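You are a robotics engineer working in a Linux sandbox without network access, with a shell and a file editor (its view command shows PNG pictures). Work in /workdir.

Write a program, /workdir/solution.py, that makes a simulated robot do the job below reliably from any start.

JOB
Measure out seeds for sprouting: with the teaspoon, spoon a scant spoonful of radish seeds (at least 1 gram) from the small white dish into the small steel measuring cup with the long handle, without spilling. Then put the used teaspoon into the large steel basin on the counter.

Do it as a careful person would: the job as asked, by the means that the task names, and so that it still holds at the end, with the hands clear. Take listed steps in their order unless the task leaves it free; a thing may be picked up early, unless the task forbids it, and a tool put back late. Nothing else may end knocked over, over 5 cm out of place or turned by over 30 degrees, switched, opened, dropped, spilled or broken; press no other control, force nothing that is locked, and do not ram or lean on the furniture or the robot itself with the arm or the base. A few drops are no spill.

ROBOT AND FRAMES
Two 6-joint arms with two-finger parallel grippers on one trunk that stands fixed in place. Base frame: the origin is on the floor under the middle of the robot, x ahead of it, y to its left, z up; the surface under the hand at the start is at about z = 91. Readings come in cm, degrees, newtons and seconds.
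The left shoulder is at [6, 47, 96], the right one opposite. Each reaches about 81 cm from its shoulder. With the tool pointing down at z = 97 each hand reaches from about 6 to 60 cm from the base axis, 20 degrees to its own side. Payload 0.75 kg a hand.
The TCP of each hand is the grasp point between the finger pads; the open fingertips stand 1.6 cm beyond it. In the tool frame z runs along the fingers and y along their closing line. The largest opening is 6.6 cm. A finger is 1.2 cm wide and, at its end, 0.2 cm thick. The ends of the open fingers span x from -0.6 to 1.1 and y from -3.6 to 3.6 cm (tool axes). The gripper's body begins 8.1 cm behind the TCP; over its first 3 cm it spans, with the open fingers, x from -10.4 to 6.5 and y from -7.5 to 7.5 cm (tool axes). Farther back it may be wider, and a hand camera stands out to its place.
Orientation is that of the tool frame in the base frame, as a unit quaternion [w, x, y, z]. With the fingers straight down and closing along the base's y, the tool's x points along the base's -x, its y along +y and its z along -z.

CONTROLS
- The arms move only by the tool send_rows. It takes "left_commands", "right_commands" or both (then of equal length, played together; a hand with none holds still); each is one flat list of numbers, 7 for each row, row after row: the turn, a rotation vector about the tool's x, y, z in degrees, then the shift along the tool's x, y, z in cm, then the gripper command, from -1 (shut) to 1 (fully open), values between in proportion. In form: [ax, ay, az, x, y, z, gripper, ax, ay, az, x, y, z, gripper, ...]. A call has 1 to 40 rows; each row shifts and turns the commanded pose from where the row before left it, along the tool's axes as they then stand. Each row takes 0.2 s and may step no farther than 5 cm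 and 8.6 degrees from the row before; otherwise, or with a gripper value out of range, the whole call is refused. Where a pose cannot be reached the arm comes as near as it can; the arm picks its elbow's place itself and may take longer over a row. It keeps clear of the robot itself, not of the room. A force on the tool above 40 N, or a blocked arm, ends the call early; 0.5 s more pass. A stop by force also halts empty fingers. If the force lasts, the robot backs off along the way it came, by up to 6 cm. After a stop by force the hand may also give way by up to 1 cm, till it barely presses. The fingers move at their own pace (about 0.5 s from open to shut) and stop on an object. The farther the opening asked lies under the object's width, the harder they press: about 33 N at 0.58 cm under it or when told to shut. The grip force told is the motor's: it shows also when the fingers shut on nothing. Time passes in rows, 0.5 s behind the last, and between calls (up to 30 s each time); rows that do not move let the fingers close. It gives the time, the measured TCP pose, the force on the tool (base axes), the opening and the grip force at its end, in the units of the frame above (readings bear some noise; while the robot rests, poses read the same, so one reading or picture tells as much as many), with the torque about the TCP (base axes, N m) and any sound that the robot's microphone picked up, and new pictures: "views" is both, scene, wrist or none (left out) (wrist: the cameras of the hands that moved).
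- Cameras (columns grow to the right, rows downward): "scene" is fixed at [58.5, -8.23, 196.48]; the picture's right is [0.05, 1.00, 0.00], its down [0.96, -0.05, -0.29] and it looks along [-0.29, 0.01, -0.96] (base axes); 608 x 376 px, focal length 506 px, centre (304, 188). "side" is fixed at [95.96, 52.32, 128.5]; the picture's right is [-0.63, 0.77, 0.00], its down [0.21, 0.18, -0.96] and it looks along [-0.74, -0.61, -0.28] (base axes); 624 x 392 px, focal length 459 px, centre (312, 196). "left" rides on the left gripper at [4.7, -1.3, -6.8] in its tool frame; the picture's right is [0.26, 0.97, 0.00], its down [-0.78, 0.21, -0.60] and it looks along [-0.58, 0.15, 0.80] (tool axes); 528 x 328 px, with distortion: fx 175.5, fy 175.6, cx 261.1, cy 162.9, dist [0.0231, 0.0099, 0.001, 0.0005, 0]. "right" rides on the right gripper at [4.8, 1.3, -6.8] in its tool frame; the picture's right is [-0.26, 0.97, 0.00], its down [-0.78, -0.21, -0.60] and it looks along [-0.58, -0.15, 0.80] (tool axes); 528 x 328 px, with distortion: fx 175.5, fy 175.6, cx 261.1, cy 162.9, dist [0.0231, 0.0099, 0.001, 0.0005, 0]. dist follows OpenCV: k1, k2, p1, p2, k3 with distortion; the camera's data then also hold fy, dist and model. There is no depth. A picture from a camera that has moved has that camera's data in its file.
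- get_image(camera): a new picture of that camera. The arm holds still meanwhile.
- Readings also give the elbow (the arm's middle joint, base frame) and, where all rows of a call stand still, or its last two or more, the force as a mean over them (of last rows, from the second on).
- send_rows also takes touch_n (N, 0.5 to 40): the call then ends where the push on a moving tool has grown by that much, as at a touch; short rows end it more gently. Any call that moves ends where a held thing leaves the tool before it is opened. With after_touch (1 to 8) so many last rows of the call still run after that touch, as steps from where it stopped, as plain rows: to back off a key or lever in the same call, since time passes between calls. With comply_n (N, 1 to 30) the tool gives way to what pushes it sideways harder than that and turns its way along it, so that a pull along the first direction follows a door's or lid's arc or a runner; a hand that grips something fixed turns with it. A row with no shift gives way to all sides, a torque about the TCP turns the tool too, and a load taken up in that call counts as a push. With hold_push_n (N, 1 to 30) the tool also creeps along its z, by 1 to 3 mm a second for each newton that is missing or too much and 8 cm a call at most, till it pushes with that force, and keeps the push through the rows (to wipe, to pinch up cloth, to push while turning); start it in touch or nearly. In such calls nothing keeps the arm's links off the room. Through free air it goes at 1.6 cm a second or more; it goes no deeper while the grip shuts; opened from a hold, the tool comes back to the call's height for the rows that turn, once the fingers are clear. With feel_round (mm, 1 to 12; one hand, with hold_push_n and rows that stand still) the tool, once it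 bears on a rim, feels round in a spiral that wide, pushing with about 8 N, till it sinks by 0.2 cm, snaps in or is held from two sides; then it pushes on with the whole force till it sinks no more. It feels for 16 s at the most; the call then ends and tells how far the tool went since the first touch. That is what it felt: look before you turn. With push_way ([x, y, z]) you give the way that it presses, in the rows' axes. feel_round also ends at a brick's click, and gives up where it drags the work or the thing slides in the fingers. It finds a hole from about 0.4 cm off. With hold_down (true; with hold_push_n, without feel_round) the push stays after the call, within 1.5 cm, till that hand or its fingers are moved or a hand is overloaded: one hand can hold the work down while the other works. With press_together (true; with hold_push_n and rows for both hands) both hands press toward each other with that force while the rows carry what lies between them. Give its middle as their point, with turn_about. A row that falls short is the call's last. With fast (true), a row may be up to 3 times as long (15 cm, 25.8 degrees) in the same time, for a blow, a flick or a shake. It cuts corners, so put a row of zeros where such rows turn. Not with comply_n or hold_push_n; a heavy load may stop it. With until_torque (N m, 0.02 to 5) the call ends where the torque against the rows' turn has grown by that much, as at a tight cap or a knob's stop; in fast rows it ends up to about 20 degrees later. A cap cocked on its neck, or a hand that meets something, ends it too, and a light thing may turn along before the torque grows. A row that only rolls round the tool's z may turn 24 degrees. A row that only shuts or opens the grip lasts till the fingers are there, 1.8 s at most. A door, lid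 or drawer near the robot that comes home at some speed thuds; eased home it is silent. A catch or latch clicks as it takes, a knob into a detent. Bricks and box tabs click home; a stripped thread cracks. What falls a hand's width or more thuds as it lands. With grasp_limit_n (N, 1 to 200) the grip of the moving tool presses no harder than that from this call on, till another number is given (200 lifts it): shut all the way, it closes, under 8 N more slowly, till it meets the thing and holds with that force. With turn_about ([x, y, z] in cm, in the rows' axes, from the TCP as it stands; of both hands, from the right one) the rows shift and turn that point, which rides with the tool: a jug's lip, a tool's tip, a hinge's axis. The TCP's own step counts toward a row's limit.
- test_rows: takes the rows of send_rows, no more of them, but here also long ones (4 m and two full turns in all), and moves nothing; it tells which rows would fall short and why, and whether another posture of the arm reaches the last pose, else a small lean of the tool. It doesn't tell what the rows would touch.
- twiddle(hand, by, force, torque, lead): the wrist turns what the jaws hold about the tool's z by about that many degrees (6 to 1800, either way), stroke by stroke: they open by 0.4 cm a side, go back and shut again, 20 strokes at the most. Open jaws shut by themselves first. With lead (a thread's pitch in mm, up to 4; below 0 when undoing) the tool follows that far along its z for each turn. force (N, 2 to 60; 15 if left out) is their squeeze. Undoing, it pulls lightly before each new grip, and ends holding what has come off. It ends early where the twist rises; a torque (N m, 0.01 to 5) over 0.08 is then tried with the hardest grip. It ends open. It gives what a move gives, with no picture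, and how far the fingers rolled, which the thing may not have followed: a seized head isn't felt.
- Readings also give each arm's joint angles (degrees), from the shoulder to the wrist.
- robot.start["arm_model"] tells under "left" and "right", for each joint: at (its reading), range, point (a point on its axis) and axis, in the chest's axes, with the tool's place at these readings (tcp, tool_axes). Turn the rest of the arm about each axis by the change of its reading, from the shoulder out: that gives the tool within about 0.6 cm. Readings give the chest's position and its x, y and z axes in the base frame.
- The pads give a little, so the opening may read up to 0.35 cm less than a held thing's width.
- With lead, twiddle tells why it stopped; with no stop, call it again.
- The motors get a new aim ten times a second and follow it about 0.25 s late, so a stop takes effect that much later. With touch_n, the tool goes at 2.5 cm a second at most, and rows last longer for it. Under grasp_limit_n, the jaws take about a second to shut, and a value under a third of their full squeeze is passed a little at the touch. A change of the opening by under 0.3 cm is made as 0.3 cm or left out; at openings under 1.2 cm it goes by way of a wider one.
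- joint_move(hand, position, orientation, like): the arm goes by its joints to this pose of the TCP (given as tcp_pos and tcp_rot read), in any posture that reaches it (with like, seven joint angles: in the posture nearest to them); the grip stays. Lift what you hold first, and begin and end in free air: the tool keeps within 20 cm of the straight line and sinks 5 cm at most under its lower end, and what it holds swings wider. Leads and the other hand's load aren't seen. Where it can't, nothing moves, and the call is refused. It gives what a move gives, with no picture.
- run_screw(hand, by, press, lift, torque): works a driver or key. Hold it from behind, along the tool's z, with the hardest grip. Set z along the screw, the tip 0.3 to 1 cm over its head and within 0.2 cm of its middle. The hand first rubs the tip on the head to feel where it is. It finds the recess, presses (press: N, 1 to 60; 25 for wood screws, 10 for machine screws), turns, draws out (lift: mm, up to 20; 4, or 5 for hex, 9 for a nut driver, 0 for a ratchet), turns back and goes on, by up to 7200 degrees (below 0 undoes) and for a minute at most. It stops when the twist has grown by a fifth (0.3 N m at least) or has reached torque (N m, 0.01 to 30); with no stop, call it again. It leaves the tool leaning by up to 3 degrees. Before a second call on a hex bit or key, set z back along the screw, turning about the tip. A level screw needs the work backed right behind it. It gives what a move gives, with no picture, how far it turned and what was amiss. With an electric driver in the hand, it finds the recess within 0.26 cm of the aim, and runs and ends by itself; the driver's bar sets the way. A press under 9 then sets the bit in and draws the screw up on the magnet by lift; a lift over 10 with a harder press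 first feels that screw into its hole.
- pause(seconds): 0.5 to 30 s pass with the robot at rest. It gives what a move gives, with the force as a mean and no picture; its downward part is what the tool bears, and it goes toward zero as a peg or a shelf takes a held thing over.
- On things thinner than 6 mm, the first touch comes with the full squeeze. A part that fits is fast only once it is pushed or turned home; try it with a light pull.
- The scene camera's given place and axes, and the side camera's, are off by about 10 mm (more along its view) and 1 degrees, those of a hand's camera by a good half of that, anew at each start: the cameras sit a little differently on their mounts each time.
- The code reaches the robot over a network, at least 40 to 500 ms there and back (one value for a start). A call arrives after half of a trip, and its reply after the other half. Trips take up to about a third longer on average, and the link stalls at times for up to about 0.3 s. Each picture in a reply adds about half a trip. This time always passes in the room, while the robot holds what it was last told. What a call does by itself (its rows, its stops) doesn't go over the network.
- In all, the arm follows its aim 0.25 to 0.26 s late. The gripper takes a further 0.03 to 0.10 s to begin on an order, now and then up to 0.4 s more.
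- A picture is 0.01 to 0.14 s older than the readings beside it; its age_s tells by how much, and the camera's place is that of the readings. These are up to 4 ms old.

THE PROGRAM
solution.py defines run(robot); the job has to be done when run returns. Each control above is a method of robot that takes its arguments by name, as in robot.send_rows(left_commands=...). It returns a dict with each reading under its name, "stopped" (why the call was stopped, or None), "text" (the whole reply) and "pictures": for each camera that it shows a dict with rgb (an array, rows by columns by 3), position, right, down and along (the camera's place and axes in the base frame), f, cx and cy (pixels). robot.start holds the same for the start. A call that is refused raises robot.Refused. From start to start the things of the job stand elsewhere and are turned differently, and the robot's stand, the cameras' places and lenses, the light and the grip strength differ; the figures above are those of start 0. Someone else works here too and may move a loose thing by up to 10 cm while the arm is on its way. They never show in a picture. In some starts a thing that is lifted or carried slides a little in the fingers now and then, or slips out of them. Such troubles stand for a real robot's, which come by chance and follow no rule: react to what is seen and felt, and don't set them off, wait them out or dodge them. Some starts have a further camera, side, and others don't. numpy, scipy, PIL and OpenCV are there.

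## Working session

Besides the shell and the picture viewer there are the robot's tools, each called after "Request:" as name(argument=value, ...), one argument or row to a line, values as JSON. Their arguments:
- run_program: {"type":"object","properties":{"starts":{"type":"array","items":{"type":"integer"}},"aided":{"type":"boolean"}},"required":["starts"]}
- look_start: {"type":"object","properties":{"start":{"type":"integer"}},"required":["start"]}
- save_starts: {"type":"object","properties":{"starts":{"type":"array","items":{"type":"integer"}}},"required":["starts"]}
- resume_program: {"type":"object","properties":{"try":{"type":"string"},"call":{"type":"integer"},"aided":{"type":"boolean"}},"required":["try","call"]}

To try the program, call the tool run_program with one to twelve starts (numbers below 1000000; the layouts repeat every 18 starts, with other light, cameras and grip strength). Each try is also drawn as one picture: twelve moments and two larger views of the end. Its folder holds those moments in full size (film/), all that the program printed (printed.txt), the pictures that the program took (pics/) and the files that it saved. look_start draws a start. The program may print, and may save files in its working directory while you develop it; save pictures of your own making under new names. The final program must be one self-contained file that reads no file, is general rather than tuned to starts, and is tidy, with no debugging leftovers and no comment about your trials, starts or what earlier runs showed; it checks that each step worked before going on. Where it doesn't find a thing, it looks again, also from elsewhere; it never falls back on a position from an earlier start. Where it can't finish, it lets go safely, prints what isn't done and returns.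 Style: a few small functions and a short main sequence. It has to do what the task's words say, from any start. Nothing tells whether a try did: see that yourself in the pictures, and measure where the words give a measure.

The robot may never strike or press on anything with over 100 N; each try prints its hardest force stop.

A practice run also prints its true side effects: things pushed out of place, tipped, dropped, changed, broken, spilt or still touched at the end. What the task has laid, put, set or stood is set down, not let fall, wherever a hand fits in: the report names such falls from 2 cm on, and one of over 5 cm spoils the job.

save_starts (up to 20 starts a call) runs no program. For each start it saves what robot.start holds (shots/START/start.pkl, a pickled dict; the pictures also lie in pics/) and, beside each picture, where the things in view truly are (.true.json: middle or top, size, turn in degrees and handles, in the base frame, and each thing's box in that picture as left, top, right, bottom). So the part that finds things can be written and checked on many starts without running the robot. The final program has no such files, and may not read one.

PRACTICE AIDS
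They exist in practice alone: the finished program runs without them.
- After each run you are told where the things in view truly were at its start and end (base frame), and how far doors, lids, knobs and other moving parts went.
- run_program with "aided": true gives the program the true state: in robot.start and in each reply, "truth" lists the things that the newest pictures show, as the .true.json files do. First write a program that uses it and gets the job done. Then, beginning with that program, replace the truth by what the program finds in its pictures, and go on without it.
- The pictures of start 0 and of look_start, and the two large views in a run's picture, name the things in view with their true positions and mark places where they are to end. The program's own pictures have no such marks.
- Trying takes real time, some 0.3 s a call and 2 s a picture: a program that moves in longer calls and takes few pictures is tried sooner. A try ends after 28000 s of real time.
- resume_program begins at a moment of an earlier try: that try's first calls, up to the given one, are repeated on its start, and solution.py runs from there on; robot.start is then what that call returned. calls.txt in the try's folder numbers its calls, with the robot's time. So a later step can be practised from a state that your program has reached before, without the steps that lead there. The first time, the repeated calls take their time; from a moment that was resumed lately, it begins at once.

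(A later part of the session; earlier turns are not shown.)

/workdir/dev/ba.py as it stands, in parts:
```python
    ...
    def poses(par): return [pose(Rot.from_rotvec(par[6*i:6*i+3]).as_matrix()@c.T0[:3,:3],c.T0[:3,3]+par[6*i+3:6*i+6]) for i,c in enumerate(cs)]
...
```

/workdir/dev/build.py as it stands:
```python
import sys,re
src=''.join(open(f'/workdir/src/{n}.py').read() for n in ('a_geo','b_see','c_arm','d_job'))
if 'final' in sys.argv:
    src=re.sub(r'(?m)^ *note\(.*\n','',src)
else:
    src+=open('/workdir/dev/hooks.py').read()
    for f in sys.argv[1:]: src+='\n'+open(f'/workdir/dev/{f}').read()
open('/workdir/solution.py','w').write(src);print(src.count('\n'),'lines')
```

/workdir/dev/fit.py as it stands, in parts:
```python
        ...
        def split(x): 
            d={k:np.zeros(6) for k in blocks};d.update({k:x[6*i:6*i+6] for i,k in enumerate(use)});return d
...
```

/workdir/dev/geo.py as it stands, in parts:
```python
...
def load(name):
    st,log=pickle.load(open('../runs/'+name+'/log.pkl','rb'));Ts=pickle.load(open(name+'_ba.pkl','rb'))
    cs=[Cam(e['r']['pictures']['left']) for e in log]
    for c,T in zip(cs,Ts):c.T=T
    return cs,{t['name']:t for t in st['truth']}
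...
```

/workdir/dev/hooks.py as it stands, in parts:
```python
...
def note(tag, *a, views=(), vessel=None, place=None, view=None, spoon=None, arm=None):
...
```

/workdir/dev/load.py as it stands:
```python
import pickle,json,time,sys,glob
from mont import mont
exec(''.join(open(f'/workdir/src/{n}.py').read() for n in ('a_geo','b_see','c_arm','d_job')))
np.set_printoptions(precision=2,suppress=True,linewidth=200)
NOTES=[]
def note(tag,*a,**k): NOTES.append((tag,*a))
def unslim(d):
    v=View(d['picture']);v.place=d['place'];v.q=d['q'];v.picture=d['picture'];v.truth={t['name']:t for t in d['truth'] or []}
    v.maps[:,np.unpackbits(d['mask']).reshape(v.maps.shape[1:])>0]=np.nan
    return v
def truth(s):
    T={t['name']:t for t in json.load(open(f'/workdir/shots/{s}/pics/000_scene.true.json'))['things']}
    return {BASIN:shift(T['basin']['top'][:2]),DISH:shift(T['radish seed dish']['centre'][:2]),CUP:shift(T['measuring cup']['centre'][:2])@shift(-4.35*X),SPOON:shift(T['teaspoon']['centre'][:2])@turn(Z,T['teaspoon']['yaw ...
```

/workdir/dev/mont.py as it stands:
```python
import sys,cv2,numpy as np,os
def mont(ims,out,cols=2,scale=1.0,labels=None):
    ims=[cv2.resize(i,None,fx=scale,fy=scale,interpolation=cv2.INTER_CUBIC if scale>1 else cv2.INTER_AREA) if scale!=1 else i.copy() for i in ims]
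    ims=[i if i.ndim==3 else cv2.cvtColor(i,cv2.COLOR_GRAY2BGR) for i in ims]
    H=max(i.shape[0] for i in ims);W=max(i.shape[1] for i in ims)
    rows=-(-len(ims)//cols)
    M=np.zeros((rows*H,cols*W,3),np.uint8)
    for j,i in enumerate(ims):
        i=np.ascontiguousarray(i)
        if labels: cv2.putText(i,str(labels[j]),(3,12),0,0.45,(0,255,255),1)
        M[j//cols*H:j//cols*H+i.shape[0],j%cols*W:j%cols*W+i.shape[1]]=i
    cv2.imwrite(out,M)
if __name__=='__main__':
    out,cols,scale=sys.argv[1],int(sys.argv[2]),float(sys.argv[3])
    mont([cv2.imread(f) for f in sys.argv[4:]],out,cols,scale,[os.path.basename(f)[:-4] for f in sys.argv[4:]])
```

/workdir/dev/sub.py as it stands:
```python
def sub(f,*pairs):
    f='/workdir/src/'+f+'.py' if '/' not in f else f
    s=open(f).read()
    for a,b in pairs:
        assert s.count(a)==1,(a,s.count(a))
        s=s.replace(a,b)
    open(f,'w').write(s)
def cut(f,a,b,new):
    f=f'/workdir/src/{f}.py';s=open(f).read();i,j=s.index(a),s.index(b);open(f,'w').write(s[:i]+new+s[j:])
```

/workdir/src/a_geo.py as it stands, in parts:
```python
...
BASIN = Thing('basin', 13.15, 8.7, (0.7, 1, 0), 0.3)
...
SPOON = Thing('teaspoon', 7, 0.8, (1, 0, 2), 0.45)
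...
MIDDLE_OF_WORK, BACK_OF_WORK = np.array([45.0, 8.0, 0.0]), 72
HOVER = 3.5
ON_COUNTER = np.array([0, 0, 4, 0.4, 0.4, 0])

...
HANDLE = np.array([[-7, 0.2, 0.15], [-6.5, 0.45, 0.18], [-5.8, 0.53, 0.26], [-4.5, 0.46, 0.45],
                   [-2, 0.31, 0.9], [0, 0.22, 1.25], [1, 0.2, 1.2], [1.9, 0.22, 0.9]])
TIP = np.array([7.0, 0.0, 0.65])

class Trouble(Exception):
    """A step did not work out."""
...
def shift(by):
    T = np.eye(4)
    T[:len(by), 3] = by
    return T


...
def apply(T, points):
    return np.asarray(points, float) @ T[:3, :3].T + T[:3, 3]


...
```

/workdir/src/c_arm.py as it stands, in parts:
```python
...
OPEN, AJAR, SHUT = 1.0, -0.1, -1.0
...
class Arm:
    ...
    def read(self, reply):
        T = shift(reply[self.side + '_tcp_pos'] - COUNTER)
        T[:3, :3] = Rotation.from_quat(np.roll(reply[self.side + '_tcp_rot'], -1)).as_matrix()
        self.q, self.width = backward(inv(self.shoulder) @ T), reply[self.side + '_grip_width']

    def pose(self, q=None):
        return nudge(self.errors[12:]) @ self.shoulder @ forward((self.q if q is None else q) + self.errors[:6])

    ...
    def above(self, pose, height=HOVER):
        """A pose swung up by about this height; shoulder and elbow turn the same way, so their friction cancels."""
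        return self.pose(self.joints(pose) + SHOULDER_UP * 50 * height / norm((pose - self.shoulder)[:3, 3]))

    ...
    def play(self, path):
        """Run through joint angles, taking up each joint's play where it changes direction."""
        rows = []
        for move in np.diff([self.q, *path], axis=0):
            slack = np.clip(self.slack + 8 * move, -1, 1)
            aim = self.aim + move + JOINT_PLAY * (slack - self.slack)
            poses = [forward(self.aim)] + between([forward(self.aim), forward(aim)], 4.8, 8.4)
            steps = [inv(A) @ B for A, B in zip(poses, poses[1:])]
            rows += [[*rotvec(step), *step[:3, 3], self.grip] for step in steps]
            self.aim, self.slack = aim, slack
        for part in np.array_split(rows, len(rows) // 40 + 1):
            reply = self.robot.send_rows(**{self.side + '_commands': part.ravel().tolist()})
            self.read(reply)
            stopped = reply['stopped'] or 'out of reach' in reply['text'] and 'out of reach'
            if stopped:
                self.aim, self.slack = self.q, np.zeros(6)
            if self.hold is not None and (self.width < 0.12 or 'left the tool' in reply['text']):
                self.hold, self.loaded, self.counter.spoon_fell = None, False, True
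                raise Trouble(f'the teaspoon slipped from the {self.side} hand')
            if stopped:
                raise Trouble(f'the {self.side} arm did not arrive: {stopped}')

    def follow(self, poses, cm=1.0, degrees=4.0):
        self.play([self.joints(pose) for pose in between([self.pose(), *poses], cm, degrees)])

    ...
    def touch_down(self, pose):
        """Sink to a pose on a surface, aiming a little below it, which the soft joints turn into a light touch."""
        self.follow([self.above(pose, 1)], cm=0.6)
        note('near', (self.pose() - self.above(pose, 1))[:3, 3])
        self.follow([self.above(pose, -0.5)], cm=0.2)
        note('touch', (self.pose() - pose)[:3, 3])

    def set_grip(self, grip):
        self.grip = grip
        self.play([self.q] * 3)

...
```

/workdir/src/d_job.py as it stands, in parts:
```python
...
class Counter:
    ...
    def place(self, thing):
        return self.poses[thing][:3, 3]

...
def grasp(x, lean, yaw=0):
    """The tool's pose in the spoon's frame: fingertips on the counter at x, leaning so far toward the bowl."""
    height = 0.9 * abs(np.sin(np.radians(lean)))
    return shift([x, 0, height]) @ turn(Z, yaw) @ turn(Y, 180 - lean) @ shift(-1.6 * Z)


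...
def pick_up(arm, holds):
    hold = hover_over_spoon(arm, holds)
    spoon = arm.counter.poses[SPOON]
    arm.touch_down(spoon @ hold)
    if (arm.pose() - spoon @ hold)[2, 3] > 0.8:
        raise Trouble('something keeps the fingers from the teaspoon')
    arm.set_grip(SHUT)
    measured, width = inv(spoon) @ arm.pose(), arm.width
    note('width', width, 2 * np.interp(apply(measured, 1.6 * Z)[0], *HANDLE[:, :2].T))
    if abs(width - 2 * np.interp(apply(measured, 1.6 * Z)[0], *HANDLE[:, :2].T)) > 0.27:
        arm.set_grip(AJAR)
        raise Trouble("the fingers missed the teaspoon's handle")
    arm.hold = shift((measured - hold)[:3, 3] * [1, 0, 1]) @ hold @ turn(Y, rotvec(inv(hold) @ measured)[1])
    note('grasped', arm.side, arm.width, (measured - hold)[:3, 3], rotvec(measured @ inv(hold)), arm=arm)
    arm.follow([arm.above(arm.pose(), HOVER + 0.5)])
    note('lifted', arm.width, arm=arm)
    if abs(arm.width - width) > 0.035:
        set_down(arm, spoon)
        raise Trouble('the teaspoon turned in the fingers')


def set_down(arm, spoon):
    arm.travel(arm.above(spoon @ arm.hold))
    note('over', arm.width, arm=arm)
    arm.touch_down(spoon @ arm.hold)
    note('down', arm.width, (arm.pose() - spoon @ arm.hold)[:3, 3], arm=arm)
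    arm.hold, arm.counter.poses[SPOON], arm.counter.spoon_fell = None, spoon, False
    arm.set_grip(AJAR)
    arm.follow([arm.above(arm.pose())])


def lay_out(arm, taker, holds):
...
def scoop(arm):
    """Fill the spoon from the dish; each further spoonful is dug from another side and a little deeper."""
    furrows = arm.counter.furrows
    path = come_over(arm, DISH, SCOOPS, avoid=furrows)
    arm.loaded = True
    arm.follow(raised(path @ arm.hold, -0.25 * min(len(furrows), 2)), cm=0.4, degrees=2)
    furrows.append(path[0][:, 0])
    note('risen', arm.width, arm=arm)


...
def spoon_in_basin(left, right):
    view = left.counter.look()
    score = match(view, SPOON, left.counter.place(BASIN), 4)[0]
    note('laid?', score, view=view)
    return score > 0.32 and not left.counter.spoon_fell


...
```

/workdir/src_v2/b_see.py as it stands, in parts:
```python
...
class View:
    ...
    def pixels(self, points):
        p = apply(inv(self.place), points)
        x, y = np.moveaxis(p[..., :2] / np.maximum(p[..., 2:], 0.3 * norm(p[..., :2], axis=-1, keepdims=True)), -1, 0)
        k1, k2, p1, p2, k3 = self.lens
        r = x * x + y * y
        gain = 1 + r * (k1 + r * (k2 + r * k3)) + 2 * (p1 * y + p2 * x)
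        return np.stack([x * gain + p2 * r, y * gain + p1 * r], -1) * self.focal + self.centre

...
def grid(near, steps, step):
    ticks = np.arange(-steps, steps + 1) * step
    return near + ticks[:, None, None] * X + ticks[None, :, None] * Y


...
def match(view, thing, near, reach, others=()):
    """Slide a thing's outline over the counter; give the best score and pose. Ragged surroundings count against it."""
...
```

View /workdir/pics/m.png

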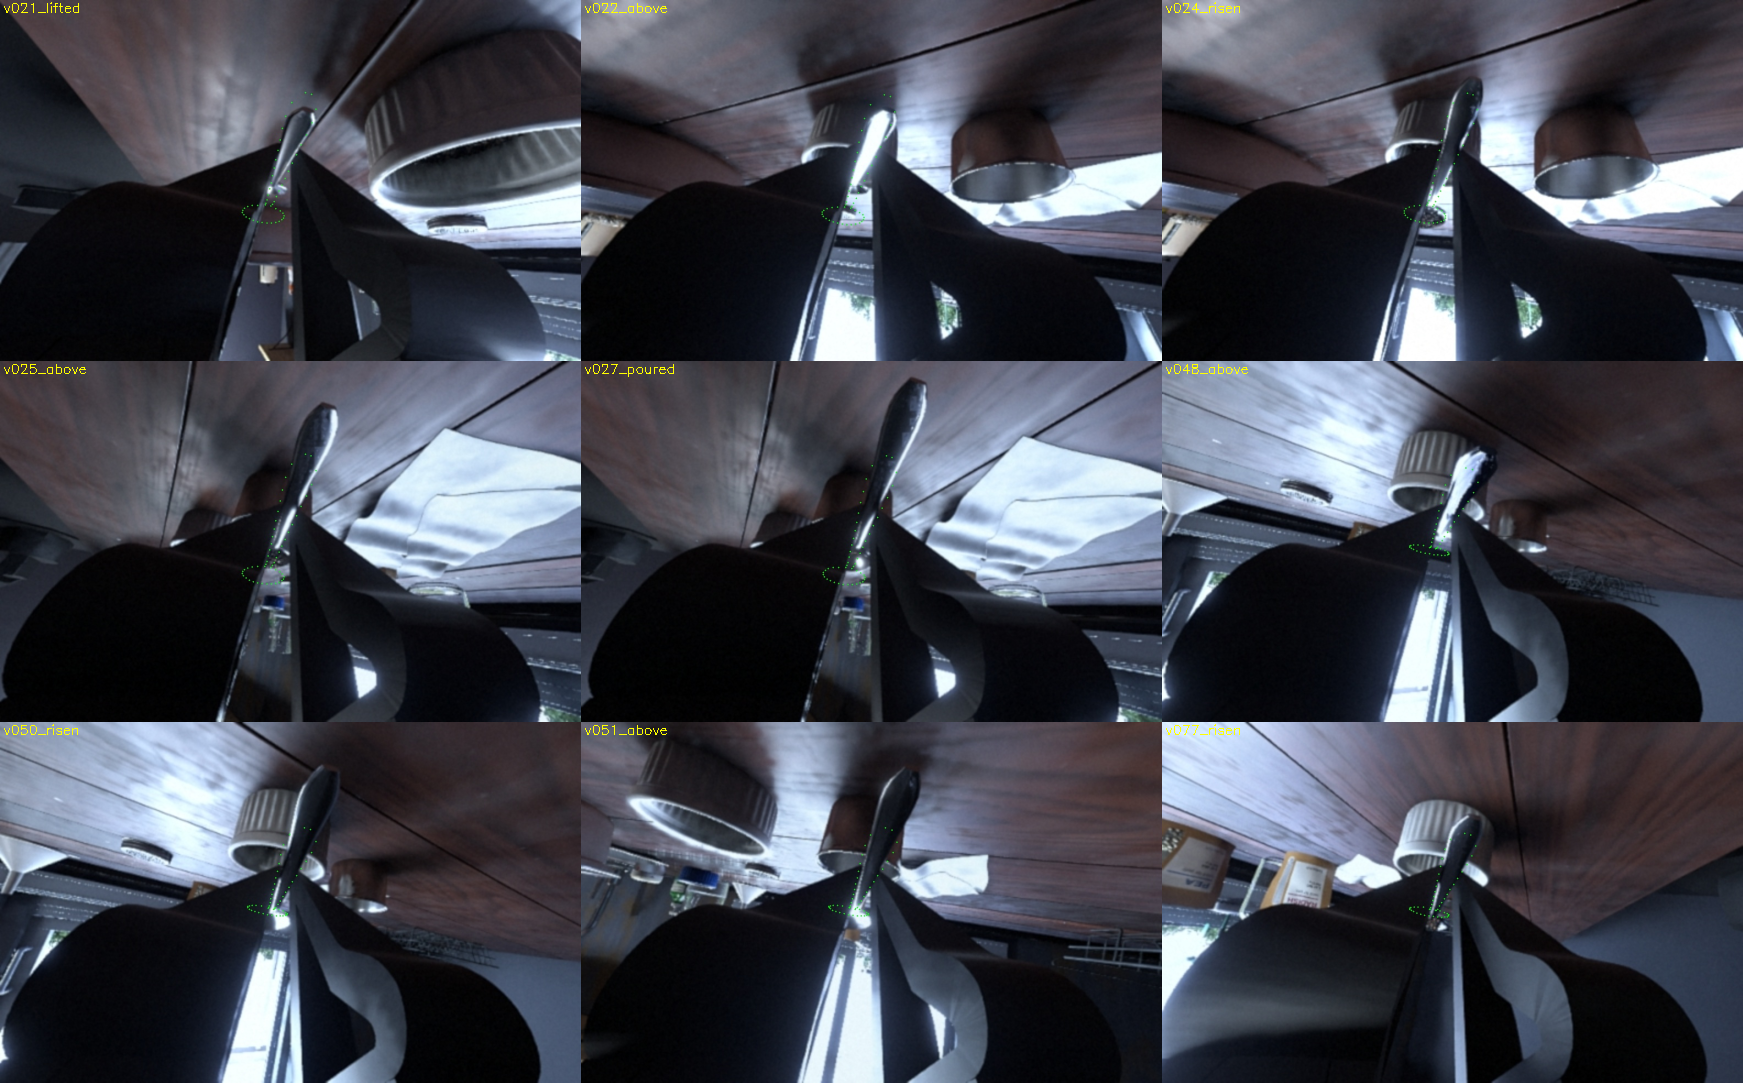

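```bash
cd /workdir/dev && cat > t_slide.py <<'E'
from load import *
for r in sys.argv[1:]:
  for f in sorted(glob.glob(f'../runs/{r}/log.pkl')):
    line=''
    for e in pickle.load(open(f,'rb')):
        a=e['a']
        if e['tag']=='seeds' and line: print(line,'SEEDS',a[0]);line=''
        if not any(isinstance(x,str) and x=='TRUE' for x in a): continue
        i=[k for k,x in enumerate(a) if isinstance(x,str) and x=='TRUE'][0]
        d=np.array(a[i+1])-a[i+5];S=e['spoon']
        w=[x for x in a if isinstance(x,float)][0]
        if e['tag']=='grasped':
            d0,w0=d,w;lean=np.degrees(np.arcsin(e['hold'][0,2]));on=abs(apply(e['hold'],1.6*Z)[0]+3.2)<0.45 and lean>20 and a[0]=='left'
            line=f"{f.split('/')[2]:12} L{lean:.0f} w{w} " if on else '';continue
        if line and e['tag'] in('lifted','above','risen','down'):
            v=S[:3,:3].T@(d-d0)
            line+=f"|{e['tag'][:2]} {100*(w-w0):3.0f} x{v[0]:4.1f} z{v[2]:4.1f} t{a[i+3]:2}"
E
python3 t_slide.py '035*' '037*'
```

```text
035_start1   L39 w0.74 |li   0 x 0.0 z-0.0 t 5|ab   0 x 0.2 z 0.0 t 4|ri   0 x 0.2 z-0.0 t 4|ab   0 x 0.4 z-0.1 t 5|do   0 x 0.0 z-0.0 t 1 SEEDS 2.03
035_start10  L48 w0.72 |li   0 x 0.0 z 0.1 t 4|ab  -2 x 0.1 z-0.7 t 5|ri  -2 x-0.0 z 0.0 t 7|ab  -2 x 0.3 z 0.0 t 7|do  -7 x-1.1 z-0.1 t 0 SEEDS 5.96
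035_start12  L40 w0.78 |li   0 x-0.1 z-1.2 t13|ab   0 x-0.4 z-1.2 t10|ri  -5 x-0.7 z 0.1 t 7|ab -10 x-1.6 z-0.2 t 2|do -19 x-1.5 z-0.2 t 1 SEEDS 3.0
035_start14  L47 w0.79 |li   0 x-0.0 z 0.0 t 4|ab   0 x-0.0 z 0.0 t 5|ri  -7 x-0.4 z 0.3 t 7|ab  -7 x-0.5 z 0.3 t 7|do  -7 x-0.6 z 0.0 t 0 SEEDS 1.37
035_start14  L48 w0.79 |li   0 x-0.0 z 0.1 t 4|ab  -3 x-0.3 z-0.3 t 0|ri  -7 x-0.6 z 0.5 t10|ab  -7 x-1.1 z-0.0 t 5|do -11 x-1.1 z-0.0 t 0 SEEDS 4.09
035_start15  L47 w0.73 |li   0 x-0.0 z-0.0 t 4|ab   0 x 0.0 z-0.0 t 4|ri   0 x-0.1 z 0.3 t 9|ab   0 x-0.1 z 0.3 t 9|do   0 x 0.0 z 0.1 t 2 SEEDS 4.72
035_start17  L34 w0.74 |li   0 x 0.1 z 0.1 t 4|ab   0 x 0.1 z 0.1 t 4|ri  -9 x-1.1 z-0.1 t 2|ab  -9 x-0.9 z-0.0 t 2|do  -9 x-1.2 z 0.0 t 0 SEEDS 2.3
035_start2   L29 w0.81 |li   0 x 0.1 z 0.0 t 5|ab   0 x 0.2 z-0.1 t 4|ri   0 x 0.1 z 0.3 t 9|ab   0 x-0.1 z 0.3 t 9|do   0 x 0.0 z-0.0 t 1 SEEDS 4.39
035_start3   L40 w0.74 |li   0 x-0.0 z 0.1 t 4|ab   0 x-0.3 z 0.2 t 4|ri   0 x-0.4 z 0.3 t 8|ab  -4 x-0.9 z 0.2 t 5|do  -6 x-0.7 z 0.0 t 1 SEEDS 3.74
035_start5   L28 w0.8 |li   0 x 0.0 z 0.1 t 3|ab   0 x-0.0 z 0.0 t 4|ri   0 x-0.0 z 0.3 t 7|ab   0 x-0.1 z 0.3 t 7|do   0 x 0.1 z-0.0 t 1 SEEDS 4.7
035_start6   L47 w0.73 |li   0 x 0.1 z 0.1 t 4 SEEDS 0.0
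035_start7   L38 w0.81 |li   0 x 0.0 z 0.0 t 5|ab   0 x-0.2 z 0.1 t 4|ri   0 x-0.2 z 0.6 t10|ab   0 x-0.4 z 0.6 t11|do   0 x 0.0 z-0.0 t 2 SEEDS 2.5
035_start8   L26 w0.72 |li   0 x 0.0 z-0.0 t 5|ab   0 x-0.7 z 0.0 t 4|ri   0 x-0.6 z 0.4 t 9|ab   0 x-1.0 z 0.4 t 9|do  -2 x-0.3 z-0.0 t 1 SEEDS 4.5
037_start0   L26 w0.73 |li   0 x 0.0 z-0.1 t 4|ab   0 x 0.4 z 0.1 t 3|ri   0 x 0.2 z 0.3 t 6|ab   0 x 0.1 z 0.3 t 6|do   0 x 0.3 z 0.1 t 1 SEEDS 4.96
037_start10  L40 w0.75 |li   0 x-0.0 z 0.1 t 5|ab   0 x 0.3 z 0.0 t 4|ri  -3 x 0.2 z 0.4 t10|ab  -3 x 0.5 z 0.2 t 8|do  -5 x-0.8 z-0.0 t 0 SEEDS 5.21
037_start11  L40 w0.82 |li   0 x 0.0 z 0.1 t 5|ab   0 x-0.1 z 0.0 t 4|ri  -5 x-0.1 z 0.5 t 9|ab  -5 x-0.2 z 0.5 t10|do  -5 x 0.2 z-0.0 t 0 SEEDS 5.83
037_start13  L48 w0.81 |li   0 x 0.1 z 0.1 t 6|ab   0 x 0.3 z-0.0 t 4|ri   0 x 0.3 z 0.3 t 8|ab   0 x-0.0 z 0.2 t 7|do   0 x 0.5 z-0.0 t 1 SEEDS 6.03
037_start14  L48 w0.76 |li   0 x 0.0 z-0.0 t 7|ab  -4 x-0.5 z-0.3 t 2|ri  -4 x-0.9 z 0.1 t 6|ab  -8 x-1.3 z-0.3 t 2|do -15 x-1.7 z-0.1 t 1 SEEDS 1.73
037_start15  L48 w0.77 |li  -4 x 0.1 z 0.1 t 7|do  -4 x 0.0 z 0.0 t 2 SEEDS 0.0
037_start15  L48 w0.73 |li   0 x 0.0 z-0.0 t 4|ab   0 x 0.1 z 0.1 t 5|ri   0 x 0.1 z 0.4 t 6|ab   0 x-0.1 z 0.1 t 6|do   0 x 0.0 z 0.0 t 1 SEEDS 5.85
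037_start16  L30 w0.72 |li   0 x 0.1 z 0.1 t 5|ab   0 x 0.1 z-0.2 t 5|ri   0 x 0.1 z 0.2 t 8|ab  -2 x-0.1 z 0.0 t 5|do  -8 x-1.0 z-0.0 t 1 SEEDS 3.83
037_start3   L40 w0.74 |li  -4 x-0.4 z 0.0 t 1|do  -4 x-0.4 z-0.0 t 1 SEEDS 0.0
037_start3   L40 w0.74 |li   0 x 0.0 z 0.1 t 3|ab -10 x-1.5 z-0.4 t 5|ri -10 x-1.5 z 0.2 t 8|ab -12 x-1.7 z 0.2 t 7|do -14 x-1.7 z-0.1 t 1 SEEDS 0.75
037_start3   L40 w0.74 |li   0 x 0.0 z 0.0 t 5 SEEDS 1.29
037_start3   L40 w0.74 |li   0 x-0.1 z 0.2 t 6|ab   0 x-0.1 z-0.1 t 4|ri  -4 x-0.7 z 0.5 t12|ab  -4 x-1.0 z 0.6 t12|do  -4 x-0.5 z 0.2 t 2 SEEDS 6.03
037_start4   L44 w0.72 |li   0 x 0.0 z-0.0 t 5|ab   0 x 0.0 z-0.0 t 4|ri   0 x-0.0 z 0.4 t10|ab   0 x-0.0 z 0.4 t10|do   0 x-0.0 z-0.0 t 1 SEEDS 4.0
037_start6   L44 w0.73 |li   0 x 0.1 z 0.0 t 4|ab  -3 x-0.1 z-0.2 t 1|ri  -3 x-0.2 z 0.2 t 8|ab  -3 x 0.2 z 0.1 t 8|do  -8 x-1.1 z-0.0 t 1 SEEDS 4.45
037_start7   L30 w0.75 |li   0 x 0.0 z-0.0 t 5 SEEDS 0.0
037_start7   L30 w0.75 |li  -1 x 0.1 z 0.0 t 4|ab  -1 x-0.4 z 0.1 t 5|ri  -1 x-0.5 z 0.5 t 9|ab  -3 x-0.9 z 0.0 t 4|do  -9 x-0.7 z-0.0 t 2 SEEDS 3.28
037_start9   L25 w0.73 |li   0 x-0.1 z-1.2 t12|ab   0 x-0.1 z-1.4 t12|ri  -3 x-0.6 z 0.2 t 7|ab -14 x-1.7 z-0.6 t 3|do -19 x-2.1 z-0.2 t 0 SEEDS 1.67
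037_start9   L40 w0.73 |li  -3 x-0.4 z-0.0 t 4|ab -14 x-1.5 z-0.7 t 6|ri -14 x-1.4 z 0.2 t13|ab -14 x-1.5 z 0.2 t14|do -19 x-2.0 z-0.2 t 0 SEEDS 1.79
037_start9   L40 w0.81 |li  -3 x-0.1 z 0.1 t 5|ab -11 x-0.3 z-0.5 t 2|ri -11 x-0.3 z 0.4 t10|ab -13 x-0.9 z 0.0 t 7|do -16 x-1.4 z 0.0 t 2 SEEDS 4.71
```

```bash
cd /workdir && for s in 0 10 11 13 16 3 6 4 7 9 14 15; do echo -n "$s: "; grep ' down ' runs/037_start$s/notes.txt | tail -1 | sed 's/  */ /g'; done; tail -7 runs/037_start0/moves.txt
```

```text
0: 57 285.6 down 0.59 [0.02 0.01 0.06] TRUE [44.6, -15.1, 92.1] -67.0 1 EST [ 43.03 -14.39 92.17] -69 0 F0
10: 102 491.7 down 0.72 [0.04 0. 0.04] TRUE [43.6, -12.2, 92.1] 144.0 0 EST [ 41.63 -10.21 92.13] 146 0 F0
11: 58 301.9 down 0.75 [-0.02 -0.03 0.66] TRUE [36.0, -13.9, 92.1] 1.0 0 EST [ 33.77 -15.03 92.74] -1 1 F0
13: 83 403.2 down 0.81 [-0.06 0.01 0.23] TRUE [44.2, -13.1, 92.1] -58.0 2 EST [ 42.1 -13.8 92.29] -58 1 F0
16: 56 292.7 down 0.56 [-0.1 -0.05 0.28] TRUE [36.7, -15.6, 92.2] -1.0 19 EST [ 38.09 -15.65 92.38] -6 0 F0
3: 121 509.9 down 0.68 [-0.02 -0.15 -0.03] TRUE [49.8, -18.8, 92.1] 145.0 0 EST [ 48.96 -18.98 92.05] 144 1 F0
6: 56 301.6 down 0.49 [-0.1 -0.05 0.15] TRUE [44.3, -17.7, 92.1] 18.0 2 EST [ 45.7 -17.06 92.25] 17 0 F0
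4: 94 445.6 down 0.8 [-0.16 -0.09 -0.01] TRUE [49.1, -18.2, 92.1] -85.0 2 EST [ 49.03 -19.49 92.08] -87 0 F0
7: 135 480.0 down 0.61 [0.27 0.02 0.05] TRUE [51.9, -5.0, 92.1] -118.0 2 EST [50.59 -6.76 92.15] -119 0 F0
9: 125 558.9 down 0.62 [-0.04 -0.12 0.06] TRUE [44.1, -13.1, 92.2] 42.0 176 EST [ 45.34 -12.91 92.16] 41 0 F0
14: 85 374.2 down 0.72 [-0.06 -0.02 0.25] TRUE [46.2, -13.4, 92.1] -59.0 2 EST [ 45.32 -14.23 92.32] -61 0 F0
15: 96 467.4 down 0.63 [0.03 0.07 0.12] TRUE [37.0, -19.9, 92.1] 3.0 2 EST [ 35.85 -19.73 92.24] 2 1 F0
281.0 r 7 38.4 25.2 0.0 75.0 10.5 70.7 -78.3 | 11.6 10.6 2.4 | -0.27 0.18 0.03 | 0.59 32.6 F 16 
282.7 r 4 38.3 27.8 0.0 73.6 10.6 71.3 -78.7 | -16.1 -13.2 -4.6 | 0.26 -0.16 -0.16 | 0.59 32.7 F 21 
285.6 r 11 38.6 28.9 0.0 74.6 10.1 70.9 -78.5 | -6.9 -8.4 7.8 | 0.3 -0.13 -0.04 | 0.59 33.5 F 13 
287.2 r 3 38.6 29.0 0.0 74.5 10.1 70.9 -78.4 | -0.5 -2.2 9.5 | -0.12 0.28 0.06 | 2.97 0.1 F 10 
288.6 r 4 38.7 26.7 0.0 73.7 10.0 70.8 -78.3 | 0.6 0.6 -8.7 | 0.12 -0.39 -0.07 | 3.0 0.0 F 9 
291.5 r 11 38.9 16.7 0.0 71.2 9.8 71.2 -78.2 | 1.8 0.9 -7.9 | 0.09 -0.28 -0.07 | 3.0 0.0 F 8 
295.8 r 18 1.8 -32.0 0.0 106.2 -3.5 87.8 -0.1 | 10.4 1.1 5.5 | 0.04 -0.28 0.06 | 3.0 0.0 F 12 
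```

```bash
cd /workdir/dev && cat > t_laid3.py <<'E'
import load
from load import *
D=[]
for f in sorted(glob.glob(f'../runs/03[5-9]*/log.pkl')+glob.glob(f'../runs/0[4-9]*/log.pkl')):
    L=pickle.load(open(f,'rb'))
    for e in L:
        if e['tag']=='survey' and e['a'][0]=='basin': B=np.r_[e['a'][2],0]
        if e['tag']=='laid?':
            v=unslim(e['view']);t=v.truth.get('teaspoon')
            k=int(norm(np.array(t['centre'][:2])-B[:2])<9) if t else int(e is [x for x in L if x['tag']=='laid?'][-1])
            D.append((k,v,B,f.split('/')[2]))
ims=[];lab=[]
for look in ((1,0,2),(0,-3,0),(0,-2,4),(0,0,4),(0,0,6),(0,-1,6)):
    S=load.SPOON=SPOON._replace(look=look);o=[[],[]]
    for k,v,B,n in D:
        s,p=match(v,S,B,4);o[k].append(s)
        if look==(1,0,2) and k:
            uv=v.pixels(grid(B+0.8*Z,90,0.16)).astype('f4');ims.append(cv2.remap(v.picture['rgb'][...,::-1],uv[...,0],uv[...,1],cv2.INTER_CUBIC));lab.append(f'{n} {s:.2f}')
    print(look,len(o[0]),'empty',np.sort(o[0])[-5:],len(o[1]),'laid',np.sort(o[1])[:5])
mont(ims,'../pics/m.png',8,1,lab)
E
python3 t_laid3.py
```

```text
(1, 0, 2) 37 empty [0.19 0.2  0.2  0.2  0.21] 23 laid [0.32 0.33 0.34 0.36 0.39]
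(0, -3, 0) 37 empty [0.16 0.16 0.17 0.18 0.21] 23 laid [0.13 0.15 0.17 0.19 0.2 ]
(0, -2, 4) 37 empty [0.31 0.33 0.34 0.35 0.39] 23 laid [0.41 0.43 0.48 0.48 0.49]
(0, 0, 4) 37 empty [0.28 0.29 0.3  0.32 0.32] 23 laid [0.4  0.43 0.48 0.5  0.52]
(0, 0, 6) 37 empty [0.37 0.37 0.37 0.39 0.39] 23 laid [0.45 0.46 0.53 0.55 0.55]
(0, -1, 6) 37 empty [0.35 0.35 0.35 0.35 0.37] 23 laid [0.47 0.47 0.54 0.56 0.56]
```

View /workdir/pics/m.png

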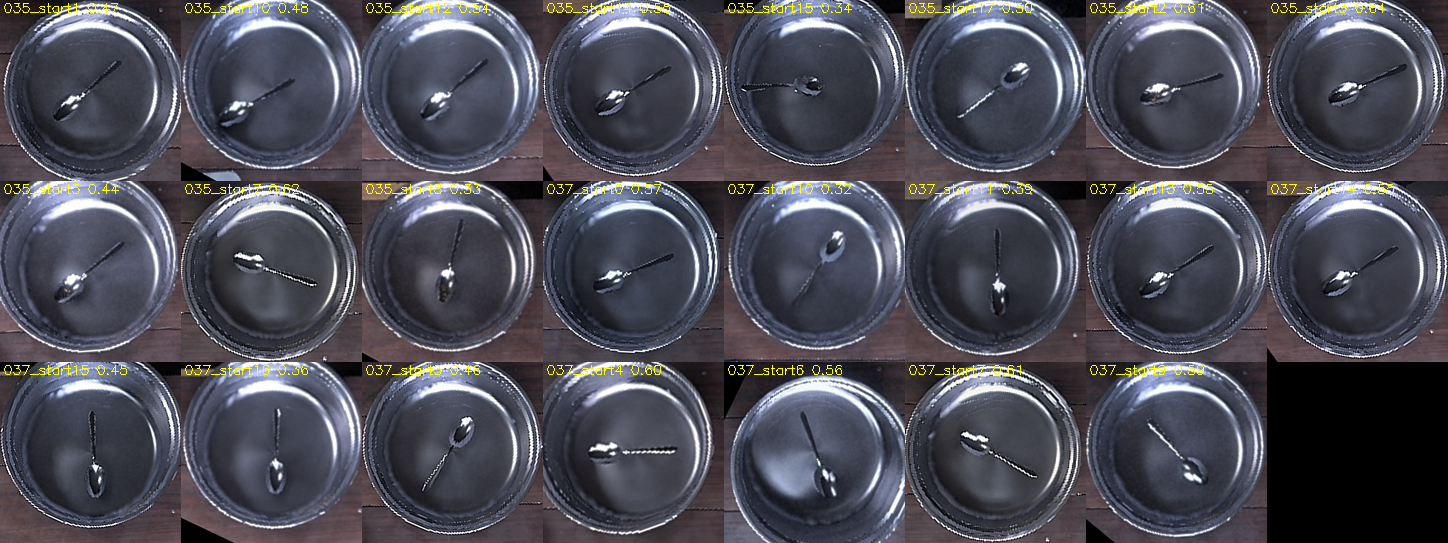

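```bash
cd /workdir && cp -r src src_v3 && cd dev && python3 - <<'E'
from sub import *
sub('a_geo',("TIP = np.array([7.0, 0.0, 0.65])","TIP, TAPER = np.array([7.0, 0.0, 0.65]), 0.1"))
sub('c_arm',("""            self.read(reply)
            stopped =""","""            if self.hold is not None:
                # The handle tapers, so the opening tells how far it has slid between the fingers.
                self.hold = shift([(self.width - reply[self.side + '_grip_width']) / TAPER]) @ self.hold
            self.read(reply)
            stopped ="""))
sub('d_job',("""    arm.hold, arm.counter.poses[SPOON], arm.counter.spoon_fell = None, spoon, False
    arm.set_grip(AJAR)
""","""    arm.hold, arm.counter.poses[SPOON], arm.counter.spoon_fell = None, spoon, False
    arm.follow([arm.above(arm.pose(), PRESS)], cm=0.2)
    note('eased', arm.pose()[2, 3], arm=arm)
    arm.set_grip(AJAR)
"""),
("""    arm.loaded = True
    arm.follow(raised""","""    if apply(arm.hold, FINGER_ENDS)[0] > -2.4:
        raise Trouble('the teaspoon slid too far in the fingers to reach the seeds')
    arm.loaded = True
    arm.follow(raised"""),
("""    view = left.counter.look()
    score = match(view, SPOON, left.counter.place(BASIN), 4)[0]
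    note('laid?', score, view=view)
    return score > 0.32 and not left.counter.spoon_fell
""","""    \"\"\"Whether the spoon was set down in the basin, not let fall, and still shows there.\"\"\"
    counter = left.counter
    if counter.spoon_fell or norm(counter.place(SPOON) - counter.place(BASIN)) > BASIN.radius:
        return False
    note('laid?', match(view := counter.look(), SPOON, counter.place(BASIN), 4)[0], view=view)
    return match(counter.look(), SPOON, counter.place(BASIN), 4)[0] > 0.23
"""),
("shift(-1.6 * Z)","shift(-FINGER_ENDS)"),
("    note('width', width, 2 * np.interp(apply(measured, 1.6 * Z)[0], *HANDLE[:, :2].T))\n",""),
("apply(measured, 1.6 * Z)","apply(measured, FINGER_ENDS)"))
sub('c_arm',("self.follow([self.above(pose, -0.5)], cm=0.2)","self.follow([self.above(pose, -PRESS)], cm=0.2)"))
sub('a_geo',("HOVER = 3.5\n","HOVER, PRESS, FINGER_ENDS = 3.5, 0.5, 1.6 * Z\n"))
E
cd .. && python3 dev/build.py && cd dev && cat t_plan.py && time python3 t_plan.py 108 | tail -40
```

```text
887 lines
import load
from load import *
ST=pickle.load(open('../shots/0/start.pkl','rb'))
class Rb:
    start=ST
    def get_image(camera): return ST
def desc(h): return f"({apply(h,1.6*Z)[0]:.1f},{np.degrees(np.arcsin(h[0,2]*h[1,1])):.0f}{'f' if h[1,1]<0 else ''})"
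def pick_up(arm,holds):
    S=arm.counter.poses[SPOON];hold=easiest(holds, lambda hold: ease_of_grasp(arm, S, [hold]), 'grasp the teaspoon')
    arm.hold=hold; arm.q=arm.joints(raised(S@hold,HOVER)); out.append(f'{arm.side[0]}pick{desc(hold)} {NOTES[-1][2]:.2f}')
def set_down(arm,S):
    e=NOTES[-1][2]; arm.travel(raised(S@arm.hold,HOVER)); arm.hold=None; arm.counter.poses[SPOON]=S; out.append(f'lay{S[:2,3].round()},{bearing(S[:,0]):.0f} {e if isinstance(e,(int,float)) else 1:.2f}')
def play(s,path,**k):
    if s.hold is not None:
        t=max(np.degrees(np.arccos(min(1,(s.pose(q)@inv(s.hold))[2,2]))) for q in path);cl=min(s.clearance(s.pose(q),s.hold) for q in path)
        if t>(9 if s.loaded else 28) or cl<1.5: out.append(f'[tilt{t:.0f} cl{cl:.1f}]')
    s.q=path[-1]
_co=come_over
def come_over(arm,vessel,*a,**k):
    p=_co(arm,vessel,*a,**k);out.append(f'{vessel.name[-4:]}{len(p)},{bearing(p[0][:,0]):.0f},r{np.degrees(np.arcsin(p[len(p)//2][2,1])):.0f} {[n for n in NOTES if n[0]=="ease"][-1][2]:.2f}');return p
load.pick_up,load.set_down,load.come_over=pick_up,set_down,come_over; Arm.rest=lambda s:None;Arm.play=play;Arm.follow=lambda s,p,*a,**k:setattr(s,'q',s.joints(p[-1]));Counter.has_moved=lambda s,v:False;load.find_spoon=lambda a,b:a.counter.poses[SPOON]
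rng=np.random.default_rng(0);N=int(sys.argv[1]);bad=0
for n in range(N):
    s=n%18
    c=Counter(Rb);c.poses=truth(s);edge=c.place(CUP)[0]-24;out=[]
    if N>18:
        while 1:
            c.poses=truth(s);k=[SPOON,SPOON,DISH,CUP][rng.integers(4)];a=rng.uniform(0,7);d=rng.uniform(4,10)*np.array([np.cos(a),np.sin(a)])
            c.poses[k]=shift(d)@c.poses[k]@turn(Z,rng.uniform(-25,25))
            if c.place(SPOON)[0]>edge+3 and c.clearance(apply(c.poses[SPOON],SPOON_POINTS))>1 and norm(c.place(SPOON)-c.place(BASIN))>13 and norm(c.place(DISH)-c.place(CUP))>10 and norm(c.place(DISH)-c.place(BASIN))>19:break
        out.append(f'{k.name} {c.place(k)[:2].round()} {bearing(c.poses[k][:,0]):.0f} cl{c.clearance(apply(c.poses[SPOON],SPOON_POINTS)):.1f}')
    c.front=edge+1.5;L,R=Arm(Rb,'left',c),Arm(Rb,'right',c);t0=time.time();ok=1
    try:
        taker,holds=basin_hand(L,R)
        take_spoon(L,best_holds(L,SCOOPING_HOLDS,DISH,SCOOPS[1:]),L,R)
        scoop(L);tip_out(L,CUP);lay_out(L,taker,holds);take_spoon(taker,holds,L,R);set_down(taker,come_over(taker,BASIN,SET_DOWNS)[-1])
    except Trouble as t: out.append(str(t).upper());ok=0;bad+=1
    if N==18 or not ok: print(s,' | '.join(out if N==18 else out[:2]+out[-1:]).replace(' 1.00','').replace(',r0',''),f'{time.time()-t0:.0f}s')
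print(bad,'of',N)
4 seed dish [55.  1.] -18 cl6.0 | THE VESSEL IS OUT OF REACH | THE VESSEL IS OUT OF REACH 1s
6 seed dish [55.  5.] -10 cl7.5 | THE VESSEL IS OUT OF REACH | THE VESSEL IS OUT OF REACH 1s
11 seed dish [54.  5.] 16 cl4.3 | THE VESSEL IS OUT OF REACH | THE VESSEL IS OUT OF REACH 1s
14 seed dish [62. 16.] 1 cl6.8 | THE VESSEL IS OUT OF REACH | THE VESSEL IS OUT OF REACH 1s
4 of 108
real	6m2.146s
user	5m57.479s
sys	0m0.165s
```

```bash
cd /workdir && grep -n "TAPER\|PRESS" solution.py && python3 -m py_compile solution.py && echo ok
```

```text
28:HOVER, PRESS, FINGER_ENDS = 3.5, 0.5, 1.6 * Z
34:TIP, TAPER = np.array([7.0, 0.0, 0.65]), 0.1
369:                self.hold = shift([(self.width - reply[self.side + '_grip_width']) / TAPER]) @ self.hold
410:        self.follow([self.above(pose, -PRESS)], cm=0.2)
647:    arm.follow([arm.above(arm.pose(), PRESS)], cm=0.2)
ok
```

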